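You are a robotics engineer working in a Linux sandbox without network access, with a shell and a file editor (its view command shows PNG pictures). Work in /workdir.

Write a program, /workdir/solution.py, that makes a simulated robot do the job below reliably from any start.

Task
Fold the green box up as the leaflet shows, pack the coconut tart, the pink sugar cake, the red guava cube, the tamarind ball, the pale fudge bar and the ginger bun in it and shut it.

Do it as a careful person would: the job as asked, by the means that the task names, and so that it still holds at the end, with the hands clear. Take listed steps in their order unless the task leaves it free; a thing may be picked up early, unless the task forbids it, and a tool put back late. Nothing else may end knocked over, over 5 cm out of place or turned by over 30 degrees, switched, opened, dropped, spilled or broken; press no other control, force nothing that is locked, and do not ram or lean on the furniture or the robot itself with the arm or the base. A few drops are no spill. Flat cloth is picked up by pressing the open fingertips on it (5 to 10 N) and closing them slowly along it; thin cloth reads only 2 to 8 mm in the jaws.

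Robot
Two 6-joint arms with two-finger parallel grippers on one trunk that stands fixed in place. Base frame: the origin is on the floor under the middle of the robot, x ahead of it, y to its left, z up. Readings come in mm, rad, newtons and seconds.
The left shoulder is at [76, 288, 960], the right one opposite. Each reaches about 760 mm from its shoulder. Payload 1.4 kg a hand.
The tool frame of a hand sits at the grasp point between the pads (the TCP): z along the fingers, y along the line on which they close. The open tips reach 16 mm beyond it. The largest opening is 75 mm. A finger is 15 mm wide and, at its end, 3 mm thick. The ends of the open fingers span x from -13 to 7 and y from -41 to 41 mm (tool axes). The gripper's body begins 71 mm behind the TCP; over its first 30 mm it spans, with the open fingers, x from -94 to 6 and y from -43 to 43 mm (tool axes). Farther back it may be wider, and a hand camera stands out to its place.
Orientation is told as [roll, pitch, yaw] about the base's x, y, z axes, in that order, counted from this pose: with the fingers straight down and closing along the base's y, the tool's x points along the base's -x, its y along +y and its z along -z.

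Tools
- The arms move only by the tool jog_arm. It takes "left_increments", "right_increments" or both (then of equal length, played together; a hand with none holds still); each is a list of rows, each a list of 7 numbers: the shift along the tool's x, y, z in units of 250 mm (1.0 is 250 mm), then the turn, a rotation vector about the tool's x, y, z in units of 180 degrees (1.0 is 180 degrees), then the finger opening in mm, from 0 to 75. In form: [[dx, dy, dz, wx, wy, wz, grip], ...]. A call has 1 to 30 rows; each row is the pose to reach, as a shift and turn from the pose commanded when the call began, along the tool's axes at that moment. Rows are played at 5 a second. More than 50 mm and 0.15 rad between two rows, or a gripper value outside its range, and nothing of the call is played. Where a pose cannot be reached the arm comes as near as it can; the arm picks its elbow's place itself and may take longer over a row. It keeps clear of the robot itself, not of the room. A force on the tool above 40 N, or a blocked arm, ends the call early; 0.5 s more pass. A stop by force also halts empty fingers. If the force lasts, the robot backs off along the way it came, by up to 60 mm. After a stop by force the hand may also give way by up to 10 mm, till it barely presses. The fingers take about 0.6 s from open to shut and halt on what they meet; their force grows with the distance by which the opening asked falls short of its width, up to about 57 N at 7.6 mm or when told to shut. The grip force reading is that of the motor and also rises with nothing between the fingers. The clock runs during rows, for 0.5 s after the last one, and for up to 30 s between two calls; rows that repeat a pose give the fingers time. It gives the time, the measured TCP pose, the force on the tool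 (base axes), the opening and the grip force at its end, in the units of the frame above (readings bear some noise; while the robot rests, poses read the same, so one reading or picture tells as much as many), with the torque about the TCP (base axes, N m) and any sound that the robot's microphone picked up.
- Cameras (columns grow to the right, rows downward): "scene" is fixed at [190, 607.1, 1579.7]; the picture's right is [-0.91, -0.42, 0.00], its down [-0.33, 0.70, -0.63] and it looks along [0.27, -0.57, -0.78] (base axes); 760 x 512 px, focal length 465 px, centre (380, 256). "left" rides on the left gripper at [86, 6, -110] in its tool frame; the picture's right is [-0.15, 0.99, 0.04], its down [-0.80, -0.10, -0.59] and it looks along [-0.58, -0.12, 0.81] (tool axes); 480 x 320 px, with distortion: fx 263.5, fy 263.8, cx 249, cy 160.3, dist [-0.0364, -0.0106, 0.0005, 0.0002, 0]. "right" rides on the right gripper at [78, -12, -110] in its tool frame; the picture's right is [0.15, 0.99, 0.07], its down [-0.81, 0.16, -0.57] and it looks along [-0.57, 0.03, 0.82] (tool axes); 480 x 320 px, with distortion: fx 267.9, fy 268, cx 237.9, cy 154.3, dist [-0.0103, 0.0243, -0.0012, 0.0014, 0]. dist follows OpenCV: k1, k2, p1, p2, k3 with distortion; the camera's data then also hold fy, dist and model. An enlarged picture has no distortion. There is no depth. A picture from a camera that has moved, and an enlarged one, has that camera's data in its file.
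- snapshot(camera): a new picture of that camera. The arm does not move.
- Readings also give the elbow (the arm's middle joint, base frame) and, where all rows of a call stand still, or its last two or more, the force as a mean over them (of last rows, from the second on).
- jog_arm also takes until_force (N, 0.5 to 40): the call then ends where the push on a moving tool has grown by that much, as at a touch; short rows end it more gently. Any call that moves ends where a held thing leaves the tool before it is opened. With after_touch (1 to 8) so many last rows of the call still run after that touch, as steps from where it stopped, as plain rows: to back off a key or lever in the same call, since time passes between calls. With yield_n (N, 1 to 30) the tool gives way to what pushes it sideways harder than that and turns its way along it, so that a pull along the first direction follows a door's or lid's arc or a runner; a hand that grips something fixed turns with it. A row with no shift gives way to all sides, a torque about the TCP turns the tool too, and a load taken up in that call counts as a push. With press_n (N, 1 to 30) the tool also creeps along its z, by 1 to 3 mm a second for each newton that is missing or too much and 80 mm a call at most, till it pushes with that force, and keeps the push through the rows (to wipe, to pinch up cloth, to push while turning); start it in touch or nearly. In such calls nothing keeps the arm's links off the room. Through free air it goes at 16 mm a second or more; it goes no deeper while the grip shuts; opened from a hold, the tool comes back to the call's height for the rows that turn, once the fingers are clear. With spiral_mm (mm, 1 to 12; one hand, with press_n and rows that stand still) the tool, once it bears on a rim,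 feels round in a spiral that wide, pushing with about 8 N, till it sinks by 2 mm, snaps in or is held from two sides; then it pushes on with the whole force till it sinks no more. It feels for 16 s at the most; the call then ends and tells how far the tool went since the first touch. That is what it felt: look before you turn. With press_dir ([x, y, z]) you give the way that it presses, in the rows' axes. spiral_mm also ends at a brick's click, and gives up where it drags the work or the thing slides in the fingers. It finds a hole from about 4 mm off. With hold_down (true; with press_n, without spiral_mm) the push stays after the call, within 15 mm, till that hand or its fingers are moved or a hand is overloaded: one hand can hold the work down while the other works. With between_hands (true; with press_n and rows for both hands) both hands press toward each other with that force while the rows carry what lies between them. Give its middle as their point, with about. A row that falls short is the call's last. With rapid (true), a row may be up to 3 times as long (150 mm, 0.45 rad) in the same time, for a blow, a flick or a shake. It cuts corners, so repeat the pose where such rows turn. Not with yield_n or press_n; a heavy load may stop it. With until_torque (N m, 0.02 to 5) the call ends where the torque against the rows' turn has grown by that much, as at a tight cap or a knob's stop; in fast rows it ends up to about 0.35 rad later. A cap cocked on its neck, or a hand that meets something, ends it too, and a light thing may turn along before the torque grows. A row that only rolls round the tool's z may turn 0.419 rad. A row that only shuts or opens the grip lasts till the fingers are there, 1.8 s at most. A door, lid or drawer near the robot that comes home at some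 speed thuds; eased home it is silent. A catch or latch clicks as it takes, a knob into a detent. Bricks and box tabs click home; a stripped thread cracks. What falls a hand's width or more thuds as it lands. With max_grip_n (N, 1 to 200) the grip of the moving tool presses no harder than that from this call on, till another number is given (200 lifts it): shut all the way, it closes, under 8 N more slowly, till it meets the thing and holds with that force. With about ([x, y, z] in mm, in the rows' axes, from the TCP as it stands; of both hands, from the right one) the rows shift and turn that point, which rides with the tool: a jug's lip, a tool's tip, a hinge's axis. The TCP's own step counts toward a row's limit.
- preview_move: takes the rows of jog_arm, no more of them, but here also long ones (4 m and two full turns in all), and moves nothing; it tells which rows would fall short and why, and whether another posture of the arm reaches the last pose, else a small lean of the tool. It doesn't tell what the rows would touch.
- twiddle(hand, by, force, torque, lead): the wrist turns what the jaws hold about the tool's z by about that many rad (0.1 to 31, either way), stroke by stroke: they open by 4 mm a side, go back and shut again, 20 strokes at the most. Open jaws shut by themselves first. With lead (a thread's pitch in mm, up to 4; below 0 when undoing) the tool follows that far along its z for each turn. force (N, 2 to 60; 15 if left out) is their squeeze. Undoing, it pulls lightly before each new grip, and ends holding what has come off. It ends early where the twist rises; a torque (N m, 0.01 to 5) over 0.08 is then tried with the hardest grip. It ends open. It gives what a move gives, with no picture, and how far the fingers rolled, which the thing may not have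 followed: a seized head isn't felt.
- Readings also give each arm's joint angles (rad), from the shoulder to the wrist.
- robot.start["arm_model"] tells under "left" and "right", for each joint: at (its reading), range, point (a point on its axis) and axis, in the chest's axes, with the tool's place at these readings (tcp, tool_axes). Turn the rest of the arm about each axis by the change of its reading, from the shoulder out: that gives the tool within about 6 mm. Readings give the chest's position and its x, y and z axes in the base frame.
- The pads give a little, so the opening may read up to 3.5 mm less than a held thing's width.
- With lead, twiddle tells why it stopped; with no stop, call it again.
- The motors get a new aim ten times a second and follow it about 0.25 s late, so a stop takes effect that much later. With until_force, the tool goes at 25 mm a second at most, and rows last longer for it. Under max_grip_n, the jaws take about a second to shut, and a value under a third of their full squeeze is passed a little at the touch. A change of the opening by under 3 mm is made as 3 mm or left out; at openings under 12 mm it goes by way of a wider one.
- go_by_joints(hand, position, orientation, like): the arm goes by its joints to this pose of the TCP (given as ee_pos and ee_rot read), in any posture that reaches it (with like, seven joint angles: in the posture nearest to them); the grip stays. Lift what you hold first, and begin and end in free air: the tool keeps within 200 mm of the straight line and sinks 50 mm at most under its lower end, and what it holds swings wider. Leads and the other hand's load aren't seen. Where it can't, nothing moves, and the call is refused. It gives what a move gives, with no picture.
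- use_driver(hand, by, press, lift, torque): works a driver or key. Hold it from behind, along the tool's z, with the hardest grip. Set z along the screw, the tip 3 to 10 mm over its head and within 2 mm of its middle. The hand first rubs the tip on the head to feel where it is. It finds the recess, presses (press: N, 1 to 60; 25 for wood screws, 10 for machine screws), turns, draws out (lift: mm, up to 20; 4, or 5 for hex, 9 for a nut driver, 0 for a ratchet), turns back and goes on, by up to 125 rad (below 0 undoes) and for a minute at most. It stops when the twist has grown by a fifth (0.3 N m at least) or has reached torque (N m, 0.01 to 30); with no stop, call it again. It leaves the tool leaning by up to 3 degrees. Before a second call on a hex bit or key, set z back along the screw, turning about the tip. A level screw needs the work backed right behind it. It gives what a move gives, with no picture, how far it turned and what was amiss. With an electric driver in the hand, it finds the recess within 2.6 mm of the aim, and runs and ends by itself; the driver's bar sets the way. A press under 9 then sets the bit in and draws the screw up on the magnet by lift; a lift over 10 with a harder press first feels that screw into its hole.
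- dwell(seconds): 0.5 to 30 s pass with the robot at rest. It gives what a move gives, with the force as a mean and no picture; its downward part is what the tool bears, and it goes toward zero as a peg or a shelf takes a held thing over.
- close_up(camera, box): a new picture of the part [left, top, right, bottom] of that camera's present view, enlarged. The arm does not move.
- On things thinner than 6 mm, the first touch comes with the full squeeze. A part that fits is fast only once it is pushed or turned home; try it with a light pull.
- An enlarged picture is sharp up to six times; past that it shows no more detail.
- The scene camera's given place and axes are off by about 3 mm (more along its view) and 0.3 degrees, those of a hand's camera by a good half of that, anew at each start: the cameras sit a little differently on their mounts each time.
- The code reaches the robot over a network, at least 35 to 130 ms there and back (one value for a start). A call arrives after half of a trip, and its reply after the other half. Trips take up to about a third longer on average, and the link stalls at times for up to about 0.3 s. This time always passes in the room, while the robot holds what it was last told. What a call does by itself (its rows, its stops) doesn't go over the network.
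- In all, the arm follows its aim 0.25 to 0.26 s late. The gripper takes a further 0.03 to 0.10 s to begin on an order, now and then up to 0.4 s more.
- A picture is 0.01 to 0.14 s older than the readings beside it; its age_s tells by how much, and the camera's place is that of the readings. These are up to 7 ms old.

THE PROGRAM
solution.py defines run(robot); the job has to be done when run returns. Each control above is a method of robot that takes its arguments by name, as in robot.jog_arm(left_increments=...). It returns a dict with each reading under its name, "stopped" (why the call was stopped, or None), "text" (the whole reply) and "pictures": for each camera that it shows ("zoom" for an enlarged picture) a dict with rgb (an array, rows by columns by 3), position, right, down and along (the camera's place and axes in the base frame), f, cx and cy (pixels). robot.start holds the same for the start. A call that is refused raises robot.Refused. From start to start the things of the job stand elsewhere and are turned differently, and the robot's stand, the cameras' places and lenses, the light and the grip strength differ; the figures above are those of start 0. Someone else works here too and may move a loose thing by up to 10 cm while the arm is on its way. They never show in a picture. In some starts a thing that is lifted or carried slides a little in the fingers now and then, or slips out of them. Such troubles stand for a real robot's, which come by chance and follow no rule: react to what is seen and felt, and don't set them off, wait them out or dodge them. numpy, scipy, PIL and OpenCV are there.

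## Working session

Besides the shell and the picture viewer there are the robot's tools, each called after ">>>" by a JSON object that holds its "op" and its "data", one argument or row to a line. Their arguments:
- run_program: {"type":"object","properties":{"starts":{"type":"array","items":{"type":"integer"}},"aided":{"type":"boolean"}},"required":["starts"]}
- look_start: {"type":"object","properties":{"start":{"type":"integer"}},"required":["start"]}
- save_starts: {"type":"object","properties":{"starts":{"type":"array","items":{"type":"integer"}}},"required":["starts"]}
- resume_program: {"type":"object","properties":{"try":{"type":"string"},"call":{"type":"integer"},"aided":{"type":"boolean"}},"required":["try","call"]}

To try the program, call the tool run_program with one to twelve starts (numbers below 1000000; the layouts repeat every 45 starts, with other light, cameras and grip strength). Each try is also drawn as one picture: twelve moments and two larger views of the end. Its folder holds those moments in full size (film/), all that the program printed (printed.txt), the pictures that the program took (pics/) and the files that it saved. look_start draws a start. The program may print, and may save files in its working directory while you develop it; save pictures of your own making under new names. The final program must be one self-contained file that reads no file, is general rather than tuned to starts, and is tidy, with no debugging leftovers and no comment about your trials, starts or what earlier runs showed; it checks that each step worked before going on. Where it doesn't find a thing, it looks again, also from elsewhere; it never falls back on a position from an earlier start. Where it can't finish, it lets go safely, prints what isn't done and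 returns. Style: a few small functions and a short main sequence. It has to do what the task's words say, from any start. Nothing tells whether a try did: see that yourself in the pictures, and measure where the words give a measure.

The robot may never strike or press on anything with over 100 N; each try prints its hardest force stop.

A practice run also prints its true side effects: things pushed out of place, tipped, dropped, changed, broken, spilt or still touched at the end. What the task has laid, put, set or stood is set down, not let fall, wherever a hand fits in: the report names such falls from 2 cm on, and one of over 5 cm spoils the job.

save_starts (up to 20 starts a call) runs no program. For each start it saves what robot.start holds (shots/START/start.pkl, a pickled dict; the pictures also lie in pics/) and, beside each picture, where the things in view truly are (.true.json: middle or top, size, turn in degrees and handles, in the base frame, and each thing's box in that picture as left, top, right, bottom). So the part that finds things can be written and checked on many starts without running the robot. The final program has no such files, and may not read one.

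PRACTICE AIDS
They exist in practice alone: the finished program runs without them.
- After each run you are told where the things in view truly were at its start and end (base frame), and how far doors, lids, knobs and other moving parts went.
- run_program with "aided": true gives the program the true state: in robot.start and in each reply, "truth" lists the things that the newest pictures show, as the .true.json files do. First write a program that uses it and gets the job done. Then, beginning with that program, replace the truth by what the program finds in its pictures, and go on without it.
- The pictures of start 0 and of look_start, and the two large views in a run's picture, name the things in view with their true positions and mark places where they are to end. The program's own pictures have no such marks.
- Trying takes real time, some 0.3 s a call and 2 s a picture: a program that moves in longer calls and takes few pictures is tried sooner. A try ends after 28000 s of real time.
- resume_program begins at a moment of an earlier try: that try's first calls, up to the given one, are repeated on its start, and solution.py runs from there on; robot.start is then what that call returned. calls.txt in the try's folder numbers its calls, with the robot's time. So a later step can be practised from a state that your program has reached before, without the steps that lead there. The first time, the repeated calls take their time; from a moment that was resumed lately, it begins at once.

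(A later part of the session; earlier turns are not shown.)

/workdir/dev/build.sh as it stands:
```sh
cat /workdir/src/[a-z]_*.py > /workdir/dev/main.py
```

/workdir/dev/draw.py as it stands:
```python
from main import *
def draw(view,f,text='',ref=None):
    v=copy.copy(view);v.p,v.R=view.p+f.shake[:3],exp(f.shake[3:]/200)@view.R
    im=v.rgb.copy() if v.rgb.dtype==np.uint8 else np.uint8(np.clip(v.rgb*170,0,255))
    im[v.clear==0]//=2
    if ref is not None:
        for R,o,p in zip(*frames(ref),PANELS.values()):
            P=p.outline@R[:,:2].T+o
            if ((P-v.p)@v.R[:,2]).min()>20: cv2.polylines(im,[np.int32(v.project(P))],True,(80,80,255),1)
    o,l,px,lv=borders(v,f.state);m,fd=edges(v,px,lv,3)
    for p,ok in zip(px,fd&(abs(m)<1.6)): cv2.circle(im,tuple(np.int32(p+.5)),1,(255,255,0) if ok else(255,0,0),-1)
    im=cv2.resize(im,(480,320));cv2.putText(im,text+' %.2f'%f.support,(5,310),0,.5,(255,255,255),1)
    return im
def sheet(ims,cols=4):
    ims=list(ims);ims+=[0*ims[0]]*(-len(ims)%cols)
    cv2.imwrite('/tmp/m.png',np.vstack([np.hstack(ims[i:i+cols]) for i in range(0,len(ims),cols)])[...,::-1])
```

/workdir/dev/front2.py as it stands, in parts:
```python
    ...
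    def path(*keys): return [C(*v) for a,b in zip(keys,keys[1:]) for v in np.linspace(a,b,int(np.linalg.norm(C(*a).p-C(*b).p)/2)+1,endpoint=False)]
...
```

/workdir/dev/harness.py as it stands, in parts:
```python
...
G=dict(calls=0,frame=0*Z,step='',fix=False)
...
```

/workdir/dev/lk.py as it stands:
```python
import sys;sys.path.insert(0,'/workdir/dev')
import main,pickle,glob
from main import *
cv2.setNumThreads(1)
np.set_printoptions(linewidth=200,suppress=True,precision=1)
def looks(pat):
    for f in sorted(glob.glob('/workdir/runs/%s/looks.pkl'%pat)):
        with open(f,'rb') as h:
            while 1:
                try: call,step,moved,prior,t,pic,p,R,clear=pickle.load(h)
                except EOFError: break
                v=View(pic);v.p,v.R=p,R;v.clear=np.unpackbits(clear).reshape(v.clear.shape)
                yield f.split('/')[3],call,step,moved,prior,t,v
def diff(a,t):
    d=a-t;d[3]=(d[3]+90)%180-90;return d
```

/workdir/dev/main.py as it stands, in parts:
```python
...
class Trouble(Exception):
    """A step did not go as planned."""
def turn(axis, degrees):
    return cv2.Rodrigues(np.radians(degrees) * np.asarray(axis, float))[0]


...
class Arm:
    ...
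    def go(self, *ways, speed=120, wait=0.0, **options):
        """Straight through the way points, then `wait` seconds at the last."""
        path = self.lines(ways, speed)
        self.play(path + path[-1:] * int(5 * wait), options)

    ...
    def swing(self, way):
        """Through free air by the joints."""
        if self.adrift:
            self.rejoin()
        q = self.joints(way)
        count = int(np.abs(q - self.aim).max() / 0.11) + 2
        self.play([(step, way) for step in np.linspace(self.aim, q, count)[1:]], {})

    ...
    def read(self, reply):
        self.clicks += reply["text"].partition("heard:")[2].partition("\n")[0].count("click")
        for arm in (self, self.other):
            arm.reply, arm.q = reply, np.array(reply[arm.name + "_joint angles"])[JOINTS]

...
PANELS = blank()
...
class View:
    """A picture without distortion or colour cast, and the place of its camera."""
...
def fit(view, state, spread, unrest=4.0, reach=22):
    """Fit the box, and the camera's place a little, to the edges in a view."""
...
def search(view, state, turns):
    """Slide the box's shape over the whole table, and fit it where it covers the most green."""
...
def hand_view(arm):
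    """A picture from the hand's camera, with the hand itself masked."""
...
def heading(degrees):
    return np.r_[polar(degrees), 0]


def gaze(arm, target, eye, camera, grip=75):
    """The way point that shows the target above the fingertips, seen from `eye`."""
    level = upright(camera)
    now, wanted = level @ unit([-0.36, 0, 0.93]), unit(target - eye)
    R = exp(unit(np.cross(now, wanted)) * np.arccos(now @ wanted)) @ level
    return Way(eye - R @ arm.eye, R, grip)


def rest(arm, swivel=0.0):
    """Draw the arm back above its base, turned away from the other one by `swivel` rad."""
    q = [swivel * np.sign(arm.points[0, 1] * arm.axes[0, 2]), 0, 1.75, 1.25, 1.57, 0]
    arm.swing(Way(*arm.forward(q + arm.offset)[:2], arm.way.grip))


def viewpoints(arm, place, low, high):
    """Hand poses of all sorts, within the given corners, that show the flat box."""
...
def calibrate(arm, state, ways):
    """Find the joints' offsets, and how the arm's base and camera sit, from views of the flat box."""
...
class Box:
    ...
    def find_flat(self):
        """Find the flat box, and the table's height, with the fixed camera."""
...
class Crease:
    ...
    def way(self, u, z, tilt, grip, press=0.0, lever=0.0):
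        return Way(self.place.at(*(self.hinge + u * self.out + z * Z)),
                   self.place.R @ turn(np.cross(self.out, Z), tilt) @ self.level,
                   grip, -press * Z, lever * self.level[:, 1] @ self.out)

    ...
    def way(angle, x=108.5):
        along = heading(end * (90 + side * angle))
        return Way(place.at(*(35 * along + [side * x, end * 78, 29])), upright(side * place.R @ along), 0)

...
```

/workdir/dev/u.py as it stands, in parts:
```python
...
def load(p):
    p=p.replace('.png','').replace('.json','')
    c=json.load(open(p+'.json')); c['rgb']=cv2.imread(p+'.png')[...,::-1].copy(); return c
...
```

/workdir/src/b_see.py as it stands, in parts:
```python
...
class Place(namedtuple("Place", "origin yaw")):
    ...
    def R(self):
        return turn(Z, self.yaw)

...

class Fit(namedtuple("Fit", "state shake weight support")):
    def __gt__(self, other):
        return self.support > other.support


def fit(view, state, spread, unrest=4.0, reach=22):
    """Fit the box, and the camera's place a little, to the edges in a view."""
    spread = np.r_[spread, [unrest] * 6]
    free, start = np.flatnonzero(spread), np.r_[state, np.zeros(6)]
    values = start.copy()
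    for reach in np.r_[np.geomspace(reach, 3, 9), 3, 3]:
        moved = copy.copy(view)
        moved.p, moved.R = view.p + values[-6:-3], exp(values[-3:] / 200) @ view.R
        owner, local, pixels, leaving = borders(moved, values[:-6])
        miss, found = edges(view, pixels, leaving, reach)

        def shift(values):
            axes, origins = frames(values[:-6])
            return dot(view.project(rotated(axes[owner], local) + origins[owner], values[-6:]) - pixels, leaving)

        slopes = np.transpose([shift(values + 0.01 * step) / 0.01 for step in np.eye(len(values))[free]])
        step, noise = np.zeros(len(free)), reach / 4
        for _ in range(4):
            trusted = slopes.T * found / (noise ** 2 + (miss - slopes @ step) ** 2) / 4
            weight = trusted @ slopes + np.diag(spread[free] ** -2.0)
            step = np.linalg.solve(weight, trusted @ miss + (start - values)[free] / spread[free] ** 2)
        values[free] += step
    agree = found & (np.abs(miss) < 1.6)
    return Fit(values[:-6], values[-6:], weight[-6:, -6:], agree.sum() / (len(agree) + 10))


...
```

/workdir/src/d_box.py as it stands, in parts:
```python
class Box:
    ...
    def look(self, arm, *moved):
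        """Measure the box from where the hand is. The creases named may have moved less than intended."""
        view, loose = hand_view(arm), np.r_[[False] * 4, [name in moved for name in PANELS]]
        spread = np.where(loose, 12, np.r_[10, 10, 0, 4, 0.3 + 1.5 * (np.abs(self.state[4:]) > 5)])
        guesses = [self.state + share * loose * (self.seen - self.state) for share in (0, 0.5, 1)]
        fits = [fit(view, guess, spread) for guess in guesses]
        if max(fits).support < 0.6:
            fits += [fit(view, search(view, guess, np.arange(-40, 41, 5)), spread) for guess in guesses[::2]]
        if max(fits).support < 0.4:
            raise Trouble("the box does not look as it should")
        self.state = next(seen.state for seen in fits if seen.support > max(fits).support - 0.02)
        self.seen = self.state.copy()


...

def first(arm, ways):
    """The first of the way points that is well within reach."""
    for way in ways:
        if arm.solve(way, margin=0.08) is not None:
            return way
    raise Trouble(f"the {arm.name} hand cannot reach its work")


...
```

```bash
cd /workdir && cat > dev/showlook.py <<'E'
# usage: showlook.py RUNPAT call...
from lk import *
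from draw import *
ims=[]
for run,call,step,moved,prior,t,v in looks(sys.argv[1]):
    if str(call) in sys.argv[2:]:
        T=prior-np.nan_to_num(diff(prior,t))
        loose=np.r_[[False]*4,[n in moved for n in PANELS]]
        sp=np.where(loose,12,np.r_[10,10,0,4,0.3+1.5*(np.abs(prior[4:])>5)])
        print(call,'prior',diff(prior,T))
        for n,g in(('prior',prior),('true',T)):
            f=fit(v,g,sp);print(n,diff(f.state,T),f.shake,round(f.support,2));ims.append(draw(v,f,n,T))
sheet(ims,2)
E
cd dev && python3 showlook.py '116_*' 440 625
```

```text
440 prior [ 3.1  0.8  0.   0.   0.   0.6  0.9 -0.8  0.   0.   0.   1.4 -0.2  0.8  0.  -0.7 -3.5  0.   0. ]
prior [-2.1 -2.1  0.   0.1  0.   5.5 -0.1 -0.8 -0.  -0.   0.   1.4 -0.2  0.8  0.  -1.2 -3.8 -0.8 -0. ] [ 0.8  0.5 -2.3  1.2  0.3 -0.1] 0.83
true [-4.5 -3.6  0.   0.2  0.   7.7 -0.8 -0.  -0.  -0.  -0.  -0.  -0.  -0.  -0.  -1.6 -1.4 -1.  -0. ] [ 0.7  0.6 -3.2  1.   1.   0. ] 0.88
625 prior [-3.7 -0.8  0.  -0.3  0.2  0.  -0.6  0.5  0.  -0.1 -0.7  0.   0.   0.   0.   0.   0.   0.   0. ]
prior [-1.7  1.1  0.  -0.2  0.3  0.  -0.6  0.5  0.  -0.1 -0.2  0.   0.   0.   0.   0.1  0.  -0.  -0. ] [-0.3 -0.3  0.6 -1.   0.2 -0.6] 0.5
true [ 0.   1.7  0.  -0.   0.1 -0.  -0.  -0.  -0.  -0.  -0.2 -0.  -0.  -0.  -0.   0.1 -0.  -0.  -0. ] [-0.  -0.3  0.6 -0.7 -0.3 -0.2] 0.5
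```

View /tmp/m.png

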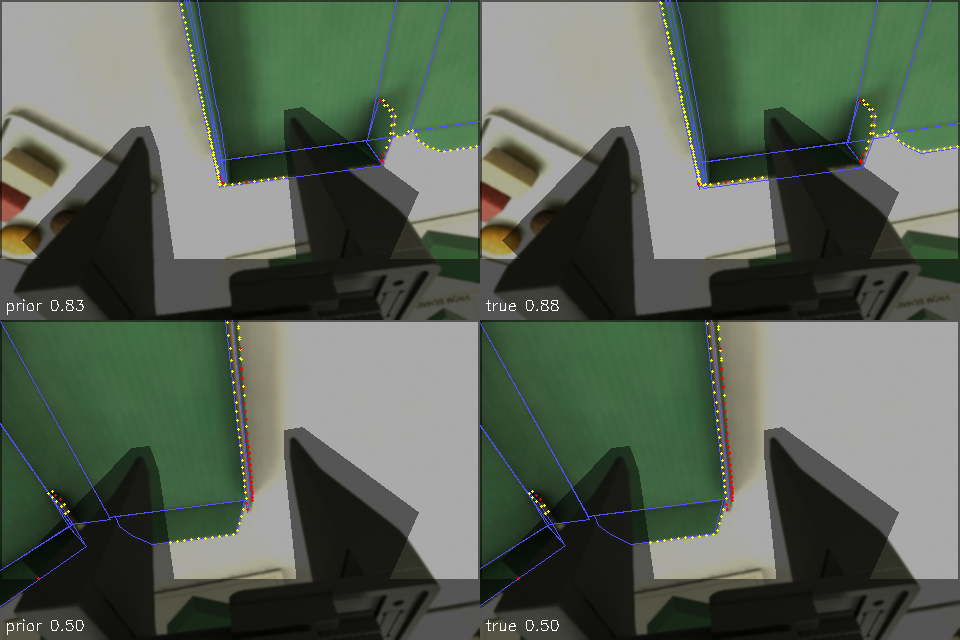

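```bash
cd /workdir/dev && cat > t7.py <<'E'
from lk import *
out=[];last=None
for pat in('101_*','102_*','109_*','111_*','114_*','115_*','116_*'):
  for run,call,step,moved,prior,t,v in looks(pat):
    T=prior-np.nan_to_num(diff(prior,t));seen=last[1] if last and last[0]==run else prior;last=run,T
    loose=np.r_[[False]*4,[n in moved for n in PANELS]]
    if len(moved)==1 and prior[loose][0]<26 and call%3: continue
    sp=np.where(loose,12,np.r_[10,10,0,4,0.3+1.5*(np.abs(prior[4:])>5)])
    gs=[prior+s*loose*(seen-prior) for s in(0,.5,1)]
    fs=[(g,fit(v,g,sp)) for g in gs]+[(g,fit(v,search(v,g,np.arange(-40,41,5)),sp)) for g in gs[::2]]
    out.append((run,call,step,[(f.support,np.linalg.norm((f.state-g)/np.maximum(sp,1)),np.nanmax(np.abs(diff(f.state,t))/([7,7,9,4]+[9]*15))) for g,f in fs]))
pickle.dump(out,open('/tmp/t7.pkl','wb'))
E
time python3 t7.py; cat > /tmp/e.py <<'E'
import pickle,numpy as np
o=pickle.load(open('/tmp/t7.pkl','rb'));print(len(o))
for k,cap in((0,9),(.02,9),(.04,5),(.06,4),(.08,3),(.1,3),(.15,2)):
    bad=[]
    for run,call,step,fs in o:
        a=np.array(fs);i=(a[:,0]-k*np.minimum(a[:,1],cap)-[0,.01,.02,.03,.04]).argmax()
        if a[i,2]>1: bad.append('%s/%d:%.1f'%(run[:3],call,a[i,2]))
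    print(k,len(bad),*bad)
E
python3 /tmp/e.py
```

```text
189
0 31 101/94:1.1 101/101:16.4 101/107:18.5 101/113:19.2 101/119:19.1 101/125:19.3 101/131:18.9 101/137:18.9 101/143:1.5 101/153:20.3 101/159:1.2 101/171:1.4 101/177:1.1 101/183:1.2 101/87:2.1 101/175:1.6 101/181:1.7 102/380:4.8 102/276:1.2 102/350:11.1 102/280:1.1 102/457:4.9 109/208:1.7 109/276:2.1 111/222:1.9 111/90:1.6 111/264:2.6 111/398:1.9 111/426:9.3 115/430:4.6 116/625:2.1
0.02 31 101/94:1.1 101/101:20.5 101/107:18.5 101/113:1.3 101/119:19.1 101/125:4.8 101/131:3.7 101/137:4.3 101/143:1.5 101/159:1.2 101/171:1.4 101/177:1.1 101/183:1.2 101/87:2.1 101/175:1.6 101/181:1.7 102/380:4.8 102/276:1.2 102/350:11.1 102/280:1.1 102/457:4.9 109/208:1.7 109/276:2.1 109/90:1.7 111/222:1.9 111/90:1.6 111/264:2.6 111/398:1.9 111/426:9.3 115/430:4.6 116/625:2.1
0.04 32 101/94:1.1 101/101:20.5 101/107:18.5 101/113:1.3 101/119:19.1 101/125:4.8 101/131:18.9 101/137:4.3 101/143:1.5 101/159:1.2 101/171:1.4 101/177:1.1 101/183:1.2 101/87:2.1 101/163:1.8 101/175:1.6 101/181:1.7 102/380:4.8 102/276:1.2 102/350:11.1 102/280:1.1 102/457:4.9 109/208:1.7 109/276:2.1 109/90:1.7 111/222:1.9 111/90:1.6 111/264:2.6 111/398:1.9 111/426:9.3 115/430:4.6 116/625:2.1
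0.06 31 101/94:1.1 101/101:20.5 101/107:18.5 101/113:1.3 101/119:19.1 101/125:4.8 101/131:3.7 101/137:4.3 101/143:1.5 101/159:1.2 101/171:1.4 101/177:1.1 101/183:1.2 101/87:2.1 101/175:1.6 101/181:1.7 102/380:4.8 102/276:1.2 102/350:11.1 102/280:1.1 102/457:4.9 109/208:1.7 109/276:2.1 109/90:1.7 111/222:1.9 111/90:1.6 111/264:2.6 111/398:1.9 111/426:9.3 115/430:4.6 116/625:2.1
0.08 29 101/94:1.1 101/101:20.5 101/107:18.5 101/113:19.2 101/119:19.1 101/125:4.8 101/131:18.9 101/137:4.3 101/143:1.5 101/159:1.2 101/171:1.4 101/177:1.1 101/183:1.2 101/87:2.1 101/175:1.6 101/181:1.7 102/380:4.8 102/276:1.2 102/350:11.1 102/280:1.1 102/457:4.9 109/208:1.7 109/276:2.1 111/222:1.9 111/90:1.6 111/264:2.6 111/398:1.9 111/426:9.3 115/430:4.6
0.1 30 101/94:1.1 101/101:20.5 101/107:18.5 101/113:1.3 101/119:5.0 101/125:4.8 101/131:3.7 101/137:4.3 101/143:1.5 101/159:1.2 101/171:1.4 101/177:1.1 101/183:1.2 101/87:2.1 101/175:1.6 101/181:1.7 102/380:4.8 102/276:1.2 102/350:11.1 102/280:1.1 102/457:4.9 109/208:1.7 109/276:2.1 111/222:1.9 111/90:1.6 111/242:6.8 111/264:2.6 111/398:1.9 111/426:9.3 115/430:11.3
0.15 30 101/94:1.1 101/101:20.5 101/107:18.5 101/113:19.2 101/119:19.1 101/125:4.8 101/131:18.9 101/137:4.3 101/143:1.5 101/159:1.2 101/171:1.4 101/177:1.1 101/183:1.2 101/87:2.1 101/175:1.6 101/181:1.7 102/380:4.8 102/276:1.2 102/350:11.1 102/280:1.1 102/457:4.9 109/208:1.7 109/276:2.1 111/222:1.9 111/90:1.6 111/242:6.8 111/264:2.6 111/398:1.9 111/426:9.3 115/430:11.3
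real	2m13.749s
user	2m12.329s
sys	0m1.023s
```

```bash
cd /workdir/dev && cat > t8.py <<'E'
from lk import *
from draw import *
ims=[]
for pat,calls in(('102_*',(276,280)),('109_*',(208,276)),('111_*',(222,90,264)),('115_*',(430,))):
  for run,call,step,moved,prior,t,v in looks(pat):
    if call in calls:
        T=prior-np.nan_to_num(diff(prior,t))
        loose=np.r_[[False]*4,[n in moved for n in PANELS]]
        sp=np.where(loose,12,np.r_[10,10,0,4,0.3+1.5*(np.abs(prior[4:])>5)])
        f,g=fit(v,prior,sp),fit(v,T,sp)
        print(run,call,step,diff(prior,T)[[0,1,3]],diff(f.state,T)[[0,1,3]],round(f.support,2),diff(g.state,T)[[0,1,3]],round(g.support,2),g.shake);ims.append(draw(v,f,str(call),T))
sheet(ims,3)
E
python3 t8.py
```

```text
102_start16 276 sides_up [-2.3 -0.7  0. ] [ 0.4 -1.4 -0.2] 0.76 [ 1.6  0.3 -0.2] 0.82 [-0.3 -0.1 -0.4 -0.1 -0.9 -0.1]
102_start2 280 sides_up [-2.8  2.5  0. ] [-0.1  2.7 -0.6] 0.76 [ 0.6  2.4 -0.4] 0.73 [-0.1 -0.4 -0.7 -0.2 -0.5  0.3]
109_start14 208 sides_up [26.9 -0.5  0.2] [11.8  2.2 -0.3] 0.82 [0.7 1.1 0.2] 0.82 [-0.1 -0.2  0.  -0.4 -0.  -0.1]
109_start14 276 sides_up [-2.9  3.9  1. ] [1.6 1.8 0.4] 0.76 [2.4 1.5 0.4] 0.79 [-0.4 -0.2 -1.9 -0.2 -0.6 -0.2]
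111_start14 222 sides_up [31.8 -5.   1.3] [13.6  0.6 -0.4] 0.82 [1.5 1.1 0.1] 0.8 [-0.2 -0.2 -0.2 -0.8 -0.1 -0.1]
111_start3 90 sides_up [25.1 34.8  0.5] [ 7.1 11.5  0.3] 0.77 [ 1.  -1.2  0.4] 0.77 [-0.2  0.2  0.6 -0.8 -0.6 -0.1]
111_start3 264 sides_up [-6.9  6.8  0. ] [ 0.1  5.5 -0.6] 0.66 [ 0.8  1.8 -0.1] 0.8 [-0.1 -0.3 -0.1 -0.3 -0.2  0.1]
115_start3 430 front_wall_over [ 2.1 -1.2  0. ] [ 0.9 -0.2 -0.5] 0.23 [-3.8 -3.8 -0.2] 0.88 [ 0.6  0.6 -2.9  1.   1.2  0.1]
```

View /tmp/m.png

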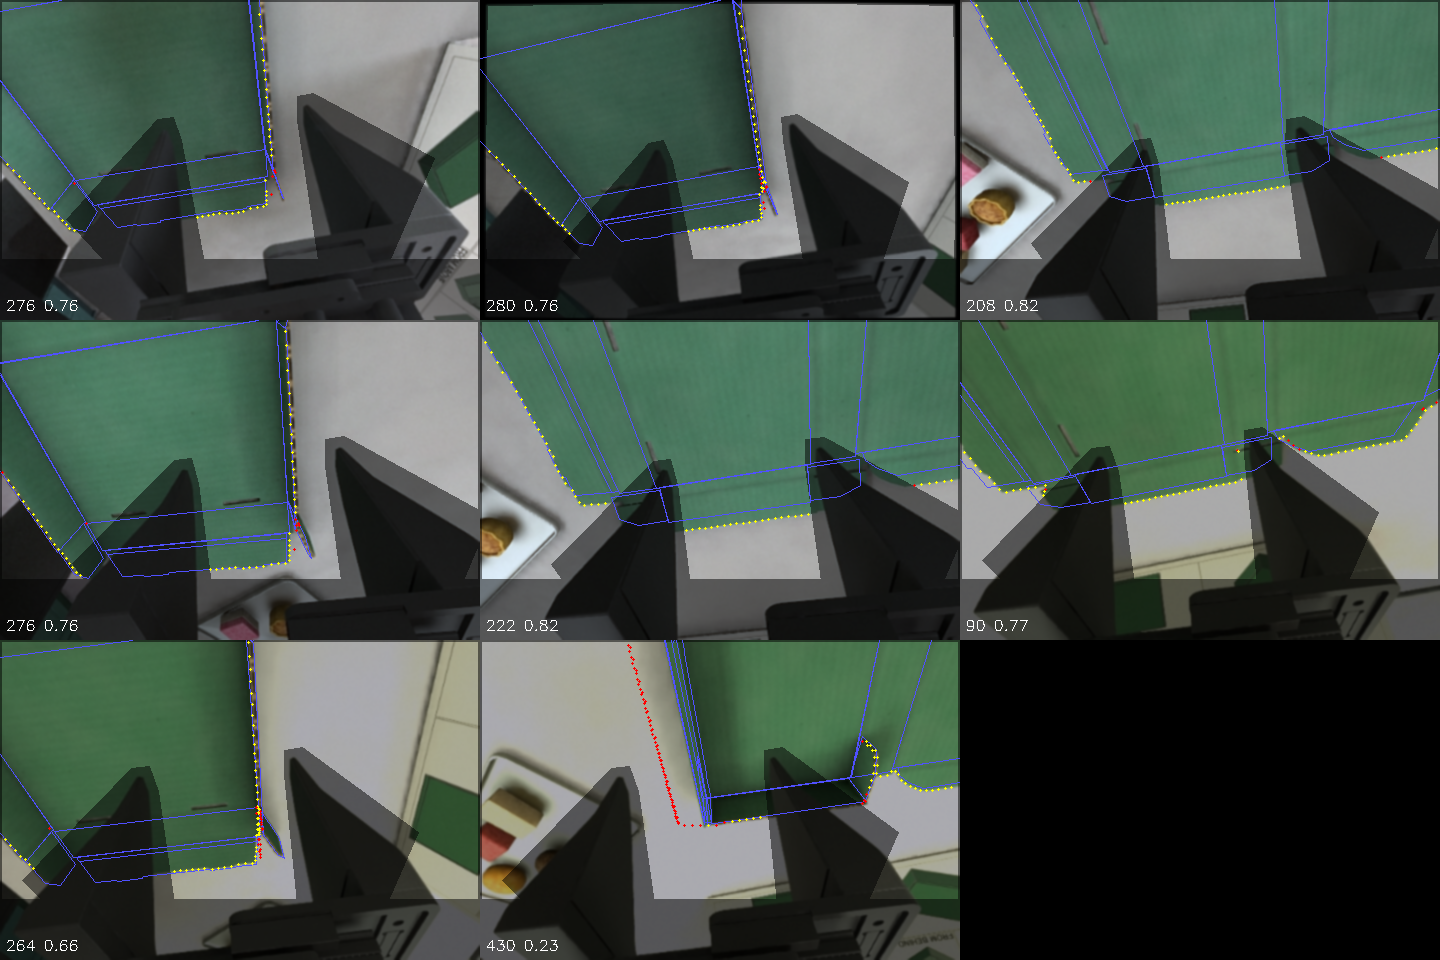

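```bash
cd /workdir && python3 - <<'E'
s=open('src/b_see.py').read()
s=s.replace('''        step, noise = np.zeros(len(free)), reach / 4
''','''        step, noise = np.zeros(len(free)), reach / 4
        doubt = spread[free] ** 2 + (free < 4) * 2 * (values - start)[free] ** 2
''').replace("np.diag(spread[free] ** -2.0)","np.diag(1 / doubt)").replace("(start - values)[free] / spread[free] ** 2)","(start - values)[free] / doubt)")
s=s.replace('''class Fit(namedtuple("Fit", "state shake weight support")):
    def __gt__(self, other):
        return self.support > other.support
''','''Fit = namedtuple("Fit", "state shake weight support")
''')
open('src/b_see.py','w').write(s)
s=open('src/d_box.py').read()
a=s.index("        guesses = [");b=s.index("def first(")
s=s[:a]+'''        guesses = [self.state + share * loose * (self.seen - self.state) for share in (0, 0.5, 1)[:1 + 2 * len(moved)]]

        def merit(guess):
            seen = fit(view, guess, spread)
            strayed = np.linalg.norm((seen.state - guess) / np.maximum(spread, 1))
            return seen.support - 0.04 * min(strayed, 5) - 0.015 * (guess != self.state).any(), seen.state.tolist()

        best = max(map(merit, guesses))
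        if best[0] < 0.45:
            best = max(best, *(merit(search(view, guess, np.arange(-40, 41, 5))) for guess in guesses[::2]))
        if best[0] < 0.35:
            raise Trouble("the box does not look as it should")
        self.state, self.seen = np.array(best[1]), np.array(best[1])


def hover(arm, target, cameras=(180, 150, 210, 120, 240, 90, 270), slant=20, distance=290):
    """Bring the hand's camera to look down on a point, from the first of these directions that it can."""
    ways = (gaze(arm, target + 25 * heading(camera), target + distance * turn(heading(camera + 90), slant + more) @ Z,
                 heading(camera)) for camera in cameras for more in (0, -10, 10, -20, 20))
    arm.swing(first(arm, (way for way in ways if (way.p - 180 * way.R[:, 2])[0] > 210)))


'''+s[b:]
open('src/d_box.py','w').write(s)
E
sh dev/build.sh; cat dev/pack1.py; cat shots/3/pics/000_scene.true.json | head -c 1500; ls shots/3 shots/3/pics
```

```text
import sys,os,json
sys.path.insert(0,'/workdir/dev')
from steps import *
SW=('ginger bun','red guava cube','tamarind ball','pale fudge bar','pink sugar cake','coconut tart')
SLOT={'ginger bun':(0,38),'red guava cube':(58,35),'tamarind ball':(-58,35),'pale fudge bar':(56,-22),'pink sugar cake':(-56,-22),'coconut tart':(0,-22)}
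def reachy(az,t): return turn(Z,az)@turn(Y,-t)@DOWN
def aim(a,p,azs,g,t0=0):
    rad=np.degrees(np.arctan2(*(p-a.points[0])[1::-1]));best=[]
    for az in range(-80,81,10):
        off=min(abs((az+rad-z+90)%180-90) for z in azs) if azs else 0
        for t in range(t0,43,3):
            w=Way(p,reachy(az+rad,t),g)
            if all(a.solve(w._replace(p=p+12*np.array([*polar(rad),0])+d)) is not None for d in(0*Z,-60*w.R[:,2]+25*Z)): best.append((t+.8*off+.05*abs(az),az,t,w));break
    b=min(best,key=lambda v:v[0]);print('aim',b[1:3],end=' ');return b[-1],b[2]
def run(robot):
    x=Ex(robot);L,R=x.L,x.R;L.go(L.way._replace(p=L.way.p+20*Z));park(x,False);P=x.look()
    T0={t['name']:t for t in json.load(open('/workdir/shots/0/pics/000_scene.true.json'))['things']}
    def tr(n):
        t=[t for t in robot.snapshot(camera='right').get('truth',[]) if t['name']==n];return (P.R.T@(t[0]['centre']-P.origin)).round() if t else None,t and t[0]['tilt']
    for n in SW:
        t=T0[n];c=np.array(t['centre'])+[-3,12,0];rnd=t['size'][0]==t['size'][1]
        _,t0=aim(R,P.at(*SLOT[n],10),[],0)
        w,t0=aim(R,c,[] if rnd else [t['yaw']]+[t['yaw']+90]*(t['size'][0]<42),t['size'][0]+20,t0);w=w._replace(p=c+(c[2]-741)/polar(t0)[0]*w.R[:,2]);up=lambda w,d,z=0:w._replace(p=w.p-d*w.R[:,2]+z*Z)
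        R.swing(up(w,60,25));R.settle(up(w,32),3);R.settle(w,3);grip(R,0,3,1.6);print(n,R.width,R.squeeze,end=' ');wd=R.width
        h=R.pose()[0][2]-t['foot_top_z'][0]
        w=w._replace(grip=0);R.go(up(w,0,15),up(w,60,25),speed=80);print(R.width,R.squeeze,end=' ')
        q,_=aim(R,P.at(*SLOT[n],3+h),[],0,t0)
        q=q._replace(p=q.p+10*q.R[:,2]*[1,1,0]+4*Z)
        R.swing(up(q,25,55));R.settle(up(q,0,30),3);R.settle(q,3);print(R.width,end=' ')
        grip(R,wd+10);R.go(up(R.way,30,10),up(R.way,60,40));print(tr(n))
    R.swing(Way(P.at(0,-220,150),lean(P.yaw+80,48,-1),0));pic(x);print(x.look())
{"time_s": 0.0, "things": [{"name": "green box", "centre": [376.0, 155.0, 751.0], "size": [213.0, 163.0, 3.0], "yaw": 4.0, "tilt": 0, "foot_top_z": [749.0, 752.0], "box": [356, 277, 505, 361]}, {"name": "coconut tart", "centre": [526.0, -44.0, 764.0], "size": [44.0, 44.0, 21.0], "yaw": 29.0, "tilt": 0, "foot_top_z": [753.0, 774.0], "box": [408, 229, 429, 247]}, {"name": "green box inside", "top": [376.0, 157.0, 752.0], "size": [186.0, 126.0], "yaw": 4.0}, {"name": "pink sugar cake", "centre": [627.0, -163.0, 764.0], "size": [43.0, 37.0, 22.0], "yaw": 77.0, "tilt": 0, "foot_top_z": [753.0, 775.0], "box": [396, 194, 420, 213]}, {"name": "red guava cube", "centre": [493.0, -156.0, 766.0], "size": [35.0, 33.0, 25.0], "yaw": 115.0, "tilt": 0, "foot_top_z": [753.0, 778.0], "box": [450, 213, 462, 225]}, {"name": "tamarind ball", "centre": [541.0, -110.0, 767.0], "size": [35.0, 35.0, 27.0], "yaw": 178.0, "tilt": 0, "foot_top_z": [753.0, 780.0], "box": [420, 215, 437, 230]}, {"name": "pale fudge bar", "centre": [462.0, -115.0, 764.0], "size": [49.0, 28.0, 22.0], "yaw": 30.0, "tilt": 0, "foot_top_z": [753.0, 775.0], "box": [450, 225, 474, 241]}, {"name": "ginger bun", "centre": [564.0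, -185.0, 764.0], "size": [48.0, 48.0, 22.0], "yaw": 91.0, "tilt": 0, "foot_top_z": [753.0, 775.0], "box": [426, 200, 447, 216]}, {"name": "green box left side", "centre": [248.0, 146.0, 751.0], "moves": "turns", "axis": [-0.07, 1.0, 0.0], "pivot": [269.0, 147.0, 751.0], "now": 0.0, "shut_open": [90.0, 0.0shots/3:
pics
start.pkl

shots/3/pics:
000_left.json
000_left.png
000_left.true.json
000_right.json
000_right.png
000_right.true.json
000_scene.json
000_scene.png
000_scene.true.json
```

```bash
cd /workdir && cat > solution.py <<'E'
import sys,pickle
sys.path.insert(0,'/workdir/dev')
import harness,main
from main import *
SW=('ginger bun','red guava cube','tamarind ball','pale fudge bar','pink sugar cake','coconut tart')
def bear(left,right,box):
    rest(right, 0.6);rest(left, 1.2);box.find_flat()
    main.calibrate(right, box.state, viewpoints(right, box.place, [220, -300, 170], [520, 220, 330]));rest(right,0.6)
def shots(L,R,box):
    T={t['name']:t for t in box.robot.snapshot(camera='scene')['truth']};out=[];fr=harness.G['frame']*[1,1,0];fr[2]=box.state[2]-T['green box']['foot_top_z'][0]
    scene=box.robot.last['pictures']['scene']
    T.update({t['name']:t for t in box.robot.start['truth']})
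    mid=np.mean([T[n]['centre'] for n in SW if n in T],0)+fr
    def shot(tag):
        v=hand_view(R);out.append((tag,box.robot.last['pictures']['right'],v.p,v.R,np.packbits(v.clear),box.robot.last['truth']))
    for tag,c,d in[('all',mid,270)]+[(n,T[n]['centre']+fr,190) for n in SW if n in T]:
        az=np.degrees(np.arctan2(*(R.points[0]-c)[1::-1]))
        try: hover(R,c,(az,),slant=20 if d>200 else 30,distance=d)
        except Trouble: hover(R,c,(az,),slant=50,distance=d)
        shot(tag)
    pickle.dump((out,fr,box.state,scene,T),open('shots.pkl','wb'));rest(R,0.6)
def run(robot): harness.go(robot,steps=[bear,shots],tries=1)
E
```

```text
(no output)
```

>>> {"op": "run_program", "data": {
  "starts": [1,5,8,14],
  "aided": true
}}

```text
start 1: the program ran to its end; ended at 9 s after 7 calls; force stops 0; side effects: none; picture: runs/117_start1/film.png
truly, at the start (base frame, mm): green box middle [449.0, 225.0, 746.0], turned 10.0 degrees; coconut tart middle [386.0, -222.0, 760.0], turned -132.0 degrees; green box inside top [449.0, 227.0, 748.0], turned 10.0 degrees; pink sugar cake middle [368.0, -57.0, 761.0], turned -103.0 degrees; red guava cube middle [454.0, -130.0, 761.0], turned 2.0 degrees; tamarind ball middle [367.0, -112.0, 764.0], turned -85.0 degrees; pale fudge bar middle [455.0, -214.0, 759.0], turned 110.0 degrees; ginger bun middle [439.0, -22.0, 761.0], turned 80.0 degrees; green box left front ear middle [342.0, 99.0, 746.0], turned to 0.0 degrees (shut 90.0, open 0.0); green box left side middle [323.0, 202.0, 746.0], turned to 0.0 degrees (shut 90.0, open 0.0); green box left back ear middle [305.0, 303.0, 746.0], turned to 0.0 degrees (shut 90.0, open 0.0); green box front wall middle [468.0, 124.0, 746.0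], turned to -0.0 degrees (shut 90.0, open 0.0); green box wall top middle [472.0, 99.0, 746.0], turned to -0.0 degrees (shut 90.0, open 0.0); green box inner wall middle [477.0, 75.0, 746.0], turned to 0.0 degrees (shut 90.0, open 0.0); green box back wall middle [431.0, 327.0, 746.0], turned to -0.0 degrees (shut 90.0, open 0.0); green box left lid wing middle [296.0, 405.0, 746.0], turned to 0.0 degrees (shut 90.0, open 0.0)
truly, at the end (base frame, mm): green box middle [449.0, 225.0, 746.0], turned 10.0 degrees; coconut tart middle [386.0, -222.0, 760.0], turned -132.0 degrees; green box inside top [449.0, 227.0, 748.0], turned 10.0 degrees; pink sugar cake middle [368.0, -57.0, 761.0], turned -103.0 degrees; red guava cube middle [454.0, -130.0, 761.0], turned 2.0 degrees; tamarind ball middle [367.0, -112.0, 764.0], turned -85.0 degrees; pale fudge bar middle [455.0, -214.0, 759.0], turned 110.0 degrees; ginger bun middle [439.0, -22.0, 761.0], turned 80.0 degrees; green box left lid wing middle [296.0, 405.0, 746.0], turned to 0.0 degrees (shut 90.0, open 0.0); green box lid flap middle [396.0, 515.0, 746.0], turned to 0.0 degrees (shut 90.0, open 0.0); green box left back ear middle [305.0, 303.0, 746.0], turned to 0.0 degrees (shut 90.0, open 0.0); green box lid middle [413.0, 423.0, 746.0], turned to 0.0 degrees (shut 90.0, open 0.0); green box back wall middle [431.0, 327.0, 746.0], turned to -0.0 degrees (shut 90.0, open 0.0); baking tray middle [420.0, -120.0, 749.0], turned -178.0 degrees; green box left side middle [323.0, 202.0, 746.0], turned to 0.0 degrees (shut 90.0, open 0.0); green box right lid wing middle [529.0, 447.0, 746.0], turned to 0.0 degrees (shut 90.0, open 0.0)
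truly, parts that move: green box left front ear turns from 90 (shut) to 0 (open) degrees: 0 at the start, 0 to 0 on the way, 0 at the end; green box left side turns from 90 (shut) to 0 (open) degrees: 0 at the start, 0 to 0 on the way, 0 at the end; green box left back ear turns from 90 (shut) to 0 (open) degrees: 0 at the start, 0 to 0 on the way, 0 at the end; green box front wall turns from 90 (shut) to 0 (open) degrees: -0 at the start, -0 to -0 on the way, -0 at the end; green box wall top turns from 90 (shut) to 0 (open) degrees: -0 at the start, -0 to -0 on the way, -0 at the end; green box inner wall turns from 90 (shut) to 0 (open) degrees: 0 at the start, 0 to 0 on the way, 0 at the end; green box back wall turns from 90 (shut) to 0 (open) degrees: -0 at the start, -0 to -0 on the way, -0 at the end; green box left lid wing turns from 90 (shut) to 0 (open) degrees: 0 at the start, 0 to 0 on the way, 0 at the end
FAILED bear

start 5: the program ran to its end; ended at 122 s after 64 calls; force stops 0; side effects: none; picture: runs/117_start5/film.png
truly, at the start (base frame, mm): green box middle [482.0, 181.0, 740.0], turned 26.0 degrees; coconut tart middle [365.0, -26.0, 753.0], turned -157.0 degrees; green box inside top [481.0, 183.0, 742.0], turned 26.0 degrees; pink sugar cake middle [304.0, -83.0, 754.0], turned 178.0 degrees; red guava cube middle [437.0, -91.0, 755.0], turned 1.0 degrees; tamarind ball middle [382.0, -137.0, 756.0], turned 46.0 degrees; pale fudge bar middle [454.0, -145.0, 754.0], turned -97.0 degrees; ginger bun middle [408.0, -201.0, 755.0], turned -24.0 degrees; green box left side middle [367.0, 124.0, 740.0], turned to 0.0 degrees (shut 90.0, open 0.0); baking tray middle [390.0, -123.0, 743.0], turned -137.0 degrees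; green box left back ear middle [322.0, 216.0, 740.0], turned to 0.0 degrees (shut 90.0, open 0.0); green box back wall middle [436.0, 274.0, 740.0], turned to -0.0 degrees (shut 90.0, open 0.0); green box left front ear middle [414.0, 30.0, 740.0], turned to 0.0 degrees (shut 90.0, open 0.0); green box left lid wing middle [286.0, 311.0, 740.0], turned to 0.0 degrees (shut 90.0, open 0.0); green box front wall middle [528.0, 88.0, 740.0], turned to -0.0 degrees (shut 90.0, open 0.0); green box lid middle [393.0, 361.0, 740.0], turned to 0.0 degrees (shut 90.0, open 0.0)
truly, at the end (base frame, mm): green box middle [482.0, 181.0, 740.0], turned 26.0 degrees; coconut tart middle [365.0, -26.0, 753.0], turned -157.0 degrees; green box inside top [481.0, 183.0, 742.0], turned 26.0 degrees; pink sugar cake middle [304.0, -83.0, 754.0], turned 178.0 degrees; red guava cube middle [437.0, -91.0, 755.0], turned 1.0 degrees; tamarind ball middle [382.0, -137.0, 756.0], turned 46.0 degrees; pale fudge bar middle [454.0, -145.0, 754.0], turned -97.0 degrees; ginger bun middle [408.0, -201.0, 755.0], turned -24.0 degrees; green box lid flap middle [351.0, 445.0, 740.0], turned to 0.0 degrees (shut 90.0, open 0.0); green box left lid wing middle [286.0, 311.0, 740.0], turned to 0.0 degrees (shut 90.0, open 0.0); green box lid middle [393.0, 361.0, 740.0], turned to 0.0 degrees (shut 90.0, open 0.0); baking tray middle [390.0, -123.0, 743.0], turned -137.0 degrees; green box right lid wing middle [498.0, 416.0, 740.0], turned to 0.0 degrees (shut 90.0, open 0.0); green box left back ear middle [322.0, 216.0, 740.0], turned to 0.0 degrees (shut 90.0, open 0.0)
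truly, parts that move: green box left side turns from 90 (shut) to 0 (open) degrees: 0 at the start, 0 to 0 on the way, 0 at the end; green box left back ear turns from 90 (shut) to 0 (open) degrees: 0 at the start, 0 to 0 on the way, 0 at the end; green box back wall turns from 90 (shut) to 0 (open) degrees: -0 at the start, -0 to -0 on the way, -0 at the end; green box left front ear turns from 90 (shut) to 0 (open) degrees: 0 at the start, 0 to 0 on the way, 0 at the end; green box left lid wing turns from 90 (shut) to 0 (open) degrees: 0 at the start, 0 to 0 on the way, 0 at the end; green box front wall turns from 90 (shut) to 0 (open) degrees: -0 at the start, -0 to -0 on the way, -0 at the end; green box lid turns from 90 (shut) to 0 (open) degrees: 0 at the start, 0 to 0 on the way, 0 at the end; green box wall top turns from 90 (shut) to 0 (open) degrees: -0 at the start, -0 to -0 on the way, -0 at the end

start 8: the program ran to its end; ended at 99 s after 54 calls; force stops 0; side effects: none; picture: runs/117_start8/film.png
truly, at the start (base frame, mm): green box middle [430.0, 141.0, 749.0], turned -12.0 degrees; coconut tart middle [546.0, -231.0, 761.0], turned -2.0 degrees; green box inside top [430.0, 143.0, 750.0], turned -12.0 degrees; pink sugar cake middle [673.0, -105.0, 763.0], turned -110.0 degrees; red guava cube middle [628.0, -146.0, 764.0], turned -73.0 degrees; tamarind ball middle [654.0, -203.0, 765.0], turned 122.0 degrees; pale fudge bar middle [600.0, -297.0, 763.0], turned 15.0 degrees; ginger bun middle [712.0, -173.0, 763.0], turned -160.0 degrees; green box left front ear middle [283.0, 64.0, 749.0], turned to 0.0 degrees (shut 90.0, open 0.0); green box left side middle [304.0, 168.0, 749.0], turned to 0.0 degrees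 (shut 90.0, open 0.0); green box wall top middle [403.0, 16.0, 749.0], turned to -0.0 degrees (shut 90.0, open 0.0); green box front wall middle [408.0, 40.0, 749.0], turned to -0.0 degrees (shut 90.0, open 0.0); green box inner wall middle [398.0, -8.0, 749.0], turned to 0.0 degrees (shut 90.0, open 0.0); green box left back ear middle [326.0, 268.0, 749.0], turned to 0.0 degrees (shut 90.0, open 0.0); green box back wall middle [451.0, 242.0, 749.0], turned to -0.0 degrees (shut 90.0, open 0.0); green box right front ear middle [533.0, 12.0, 749.0], turned to 0.0 degrees (shut 90.0, open 0.0)
truly, at the end (base frame, mm): green box middle [430.0, 141.0, 749.0], turned -12.0 degrees; coconut tart middle [546.0, -231.0, 761.0], turned -2.0 degrees; green box inside top [430.0, 143.0, 750.0], turned -12.0 degrees; pink sugar cake middle [673.0, -105.0, 763.0], turned -110.0 degrees; red guava cube middle [621.0, -145.0, 764.0], turned -72.0 degrees; tamarind ball middle [651.0, -202.0, 765.0], turned 115.0 degrees; pale fudge bar middle [600.0, -297.0, 763.0], turned 15.0 degrees; ginger bun middle [712.0, -173.0, 763.0], turned -160.0 degrees; green box left lid wing middle [356.0, 365.0, 749.0], turned to 0.0 degrees (shut 90.0, open 0.0); green box left back ear middle [326.0, 268.0, 749.0], turned to 0.0 degrees (shut 90.0, open 0.0); green box lid flap middle [490.0, 430.0, 749.0], turned to 0.0 degrees (shut 90.0, open 0.0)
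truly, parts that move: green box left front ear turns from 90 (shut) to 0 (open) degrees: 0 at the start, 0 to 0 on the way, 0 at the end; green box left side turns from 90 (shut) to 0 (open) degrees: 0 at the start, 0 to 0 on the way, 0 at the end; green box wall top turns from 90 (shut) to 0 (open) degrees: -0 at the start, -0 to -0 on the way, -0 at the end; green box front wall turns from 90 (shut) to 0 (open) degrees: -0 at the start, -0 to -0 on the way, -0 at the end; green box inner wall turns from 90 (shut) to 0 (open) degrees: 0 at the start, 0 to 0 on the way, 0 at the end; green box left back ear turns from 90 (shut) to 0 (open) degrees: 0 at the start, 0 to 0 on the way, 0 at the end; green box back wall turns from 90 (shut) to 0 (open) degrees: -0 at the start, -0 to -0 on the way, -0 at the end; green box right front ear turns from 90 (shut) to 0 (open) degrees: 0 at the start, 0 to 0 on the way, 0 at the end

start 14: the program ran to its end; ended at 99 s after 53 calls; force stops 0; side effects: none; picture: runs/117_start14/film.png
truly, at the start (base frame, mm): green box middle [464.0, 297.0, 737.0], turned -10.0 degrees; coconut tart middle [483.0, -5.0, 750.0], turned -5.0 degrees; green box inside top [464.0, 299.0, 738.0], turned -10.0 degrees; pink sugar cake middle [421.0, -9.0, 751.0], turned -67.0 degrees; red guava cube middle [515.0, -72.0, 753.0], turned 156.0 degrees; tamarind ball middle [467.0, -114.0, 755.0], turned -103.0 degrees; pale fudge bar middle [563.0, -117.0, 750.0], turned 143.0 degrees; ginger bun middle [507.0, -195.0, 752.0], turned 134.0 degrees; green box left front ear middle [319.0, 217.0, 737.0], turned to 0.0 degrees (shut 90.0, open 0.0); green box wall top middle [441.0, 171.0, 737.0], turned to -0.0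 degrees (shut 90.0, open 0.0); green box inner wall middle [436.0, 147.0, 737.0], turned to 0.0 degrees (shut 90.0, open 0.0); green box front wall middle [445.0, 196.0, 737.0], turned to -0.0 degrees (shut 90.0, open 0.0); green box left side middle [338.0, 321.0, 737.0], turned to 0.0 degrees (shut 90.0, open 0.0); green box right front ear middle [571.0, 171.0, 737.0], turned to 0.0 degrees (shut 90.0, open 0.0); green box left back ear middle [356.0, 421.0, 737.0], turned to 0.0 degrees (shut 90.0, open 0.0); green box back wall middle [482.0, 399.0, 737.0], turned to -0.0 degrees (shut 90.0, open 0.0)
truly, at the end (base frame, mm): green box middle [464.0, 297.0, 737.0], turned -10.0 degrees; coconut tart middle [483.0, -5.0, 750.0], turned -5.0 degrees; green box inside top [464.0, 299.0, 738.0], turned -10.0 degrees; pink sugar cake middle [421.0, -9.0, 751.0], turned -67.0 degrees; red guava cube middle [515.0, -72.0, 753.0], turned 156.0 degrees; tamarind ball middle [467.0, -114.0, 755.0], turned -103.0 degrees; pale fudge bar middle [563.0, -117.0, 750.0], turned 143.0 degrees; ginger bun middle [507.0, -195.0, 752.0], turned 134.0 degrees; green box left lid wing middle [384.0, 520.0, 737.0], turned to 0.0 degrees (shut 90.0, open 0.0); green box left back ear middle [356.0, 421.0, 737.0], turned to 0.0 degrees (shut 90.0, open 0.0); green box left side middle [338.0, 321.0, 737.0], turned to 0.0 degrees (shut 90.0, open 0.0); green box lid middle [500.0, 495.0, 737.0], turned to 0.0 degrees (shut 90.0, open 0.0); green box back wall middle [482.0, 399.0, 737.0], turned to -0.0 degrees (shut 90.0, open 0.0); green box lid flap middle [517.0, 588.0, 737.0], turned to 0.0 degrees (shut 90.0, open 0.0); green box left front ear middle [319.0, 217.0, 737.0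], turned to 0.0 degrees (shut 90.0, open 0.0)
truly, parts that move: green box left front ear turns from 90 (shut) to 0 (open) degrees: 0 at the start, 0 to 0 on the way, 0 at the end; green box wall top turns from 90 (shut) to 0 (open) degrees: -0 at the start, -0 to -0 on the way, -0 at the end; green box inner wall turns from 90 (shut) to 0 (open) degrees: 0 at the start, 0 to 0 on the way, 0 at the end; green box front wall turns from 90 (shut) to 0 (open) degrees: -0 at the start, -0 to -0 on the way, -0 at the end; green box left side turns from 90 (shut) to 0 (open) degrees: 0 at the start, 0 to 0 on the way, 0 at the end; green box right front ear turns from 90 (shut) to 0 (open) degrees: 0 at the start, 0 to 0 on the way, 0 at the end; green box left back ear turns from 90 (shut) to 0 (open) degrees: 0 at the start, 0 to 0 on the way, 0 at the end; green box back wall turns from 90 (shut) to 0 (open) degrees: -0 at the start, -0 to -0 on the way, -0 at the end
```

```bash
cd /workdir && cat runs/117_start1/log.txt runs/117_start8/log.txt| cut -c1-400; cat > /tmp/s.py <<'E'
import sys;sys.path.insert(0,'/workdir/dev')
from lk import *
from draw import *
ims=[]
for s in(5,8,14):
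    out,fr,st,scene,T=pickle.load(open(f'/workdir/runs/117_start{s}/shots.pkl','rb'))
    for tag,pic,p,R,cl,tr in out[:3]:
        v=View(pic);ims.append(np.uint8(np.clip(v.rgb*220,0,255)))
sheet(ims,3)
E
python3 /tmp/s.py
```

```text
0 STEP bear t 0.0 real 0
3 !! bear: the box is not to be seen
0 STEP bear t 0.0 real 0
37 cal right [  3.   5.  -1. -26.  16.   5.] [-1.   3.   4.8] frame [4.7 1.9 0. ]
38 STEP shots t 81.3 real 66
54 END real 80
```

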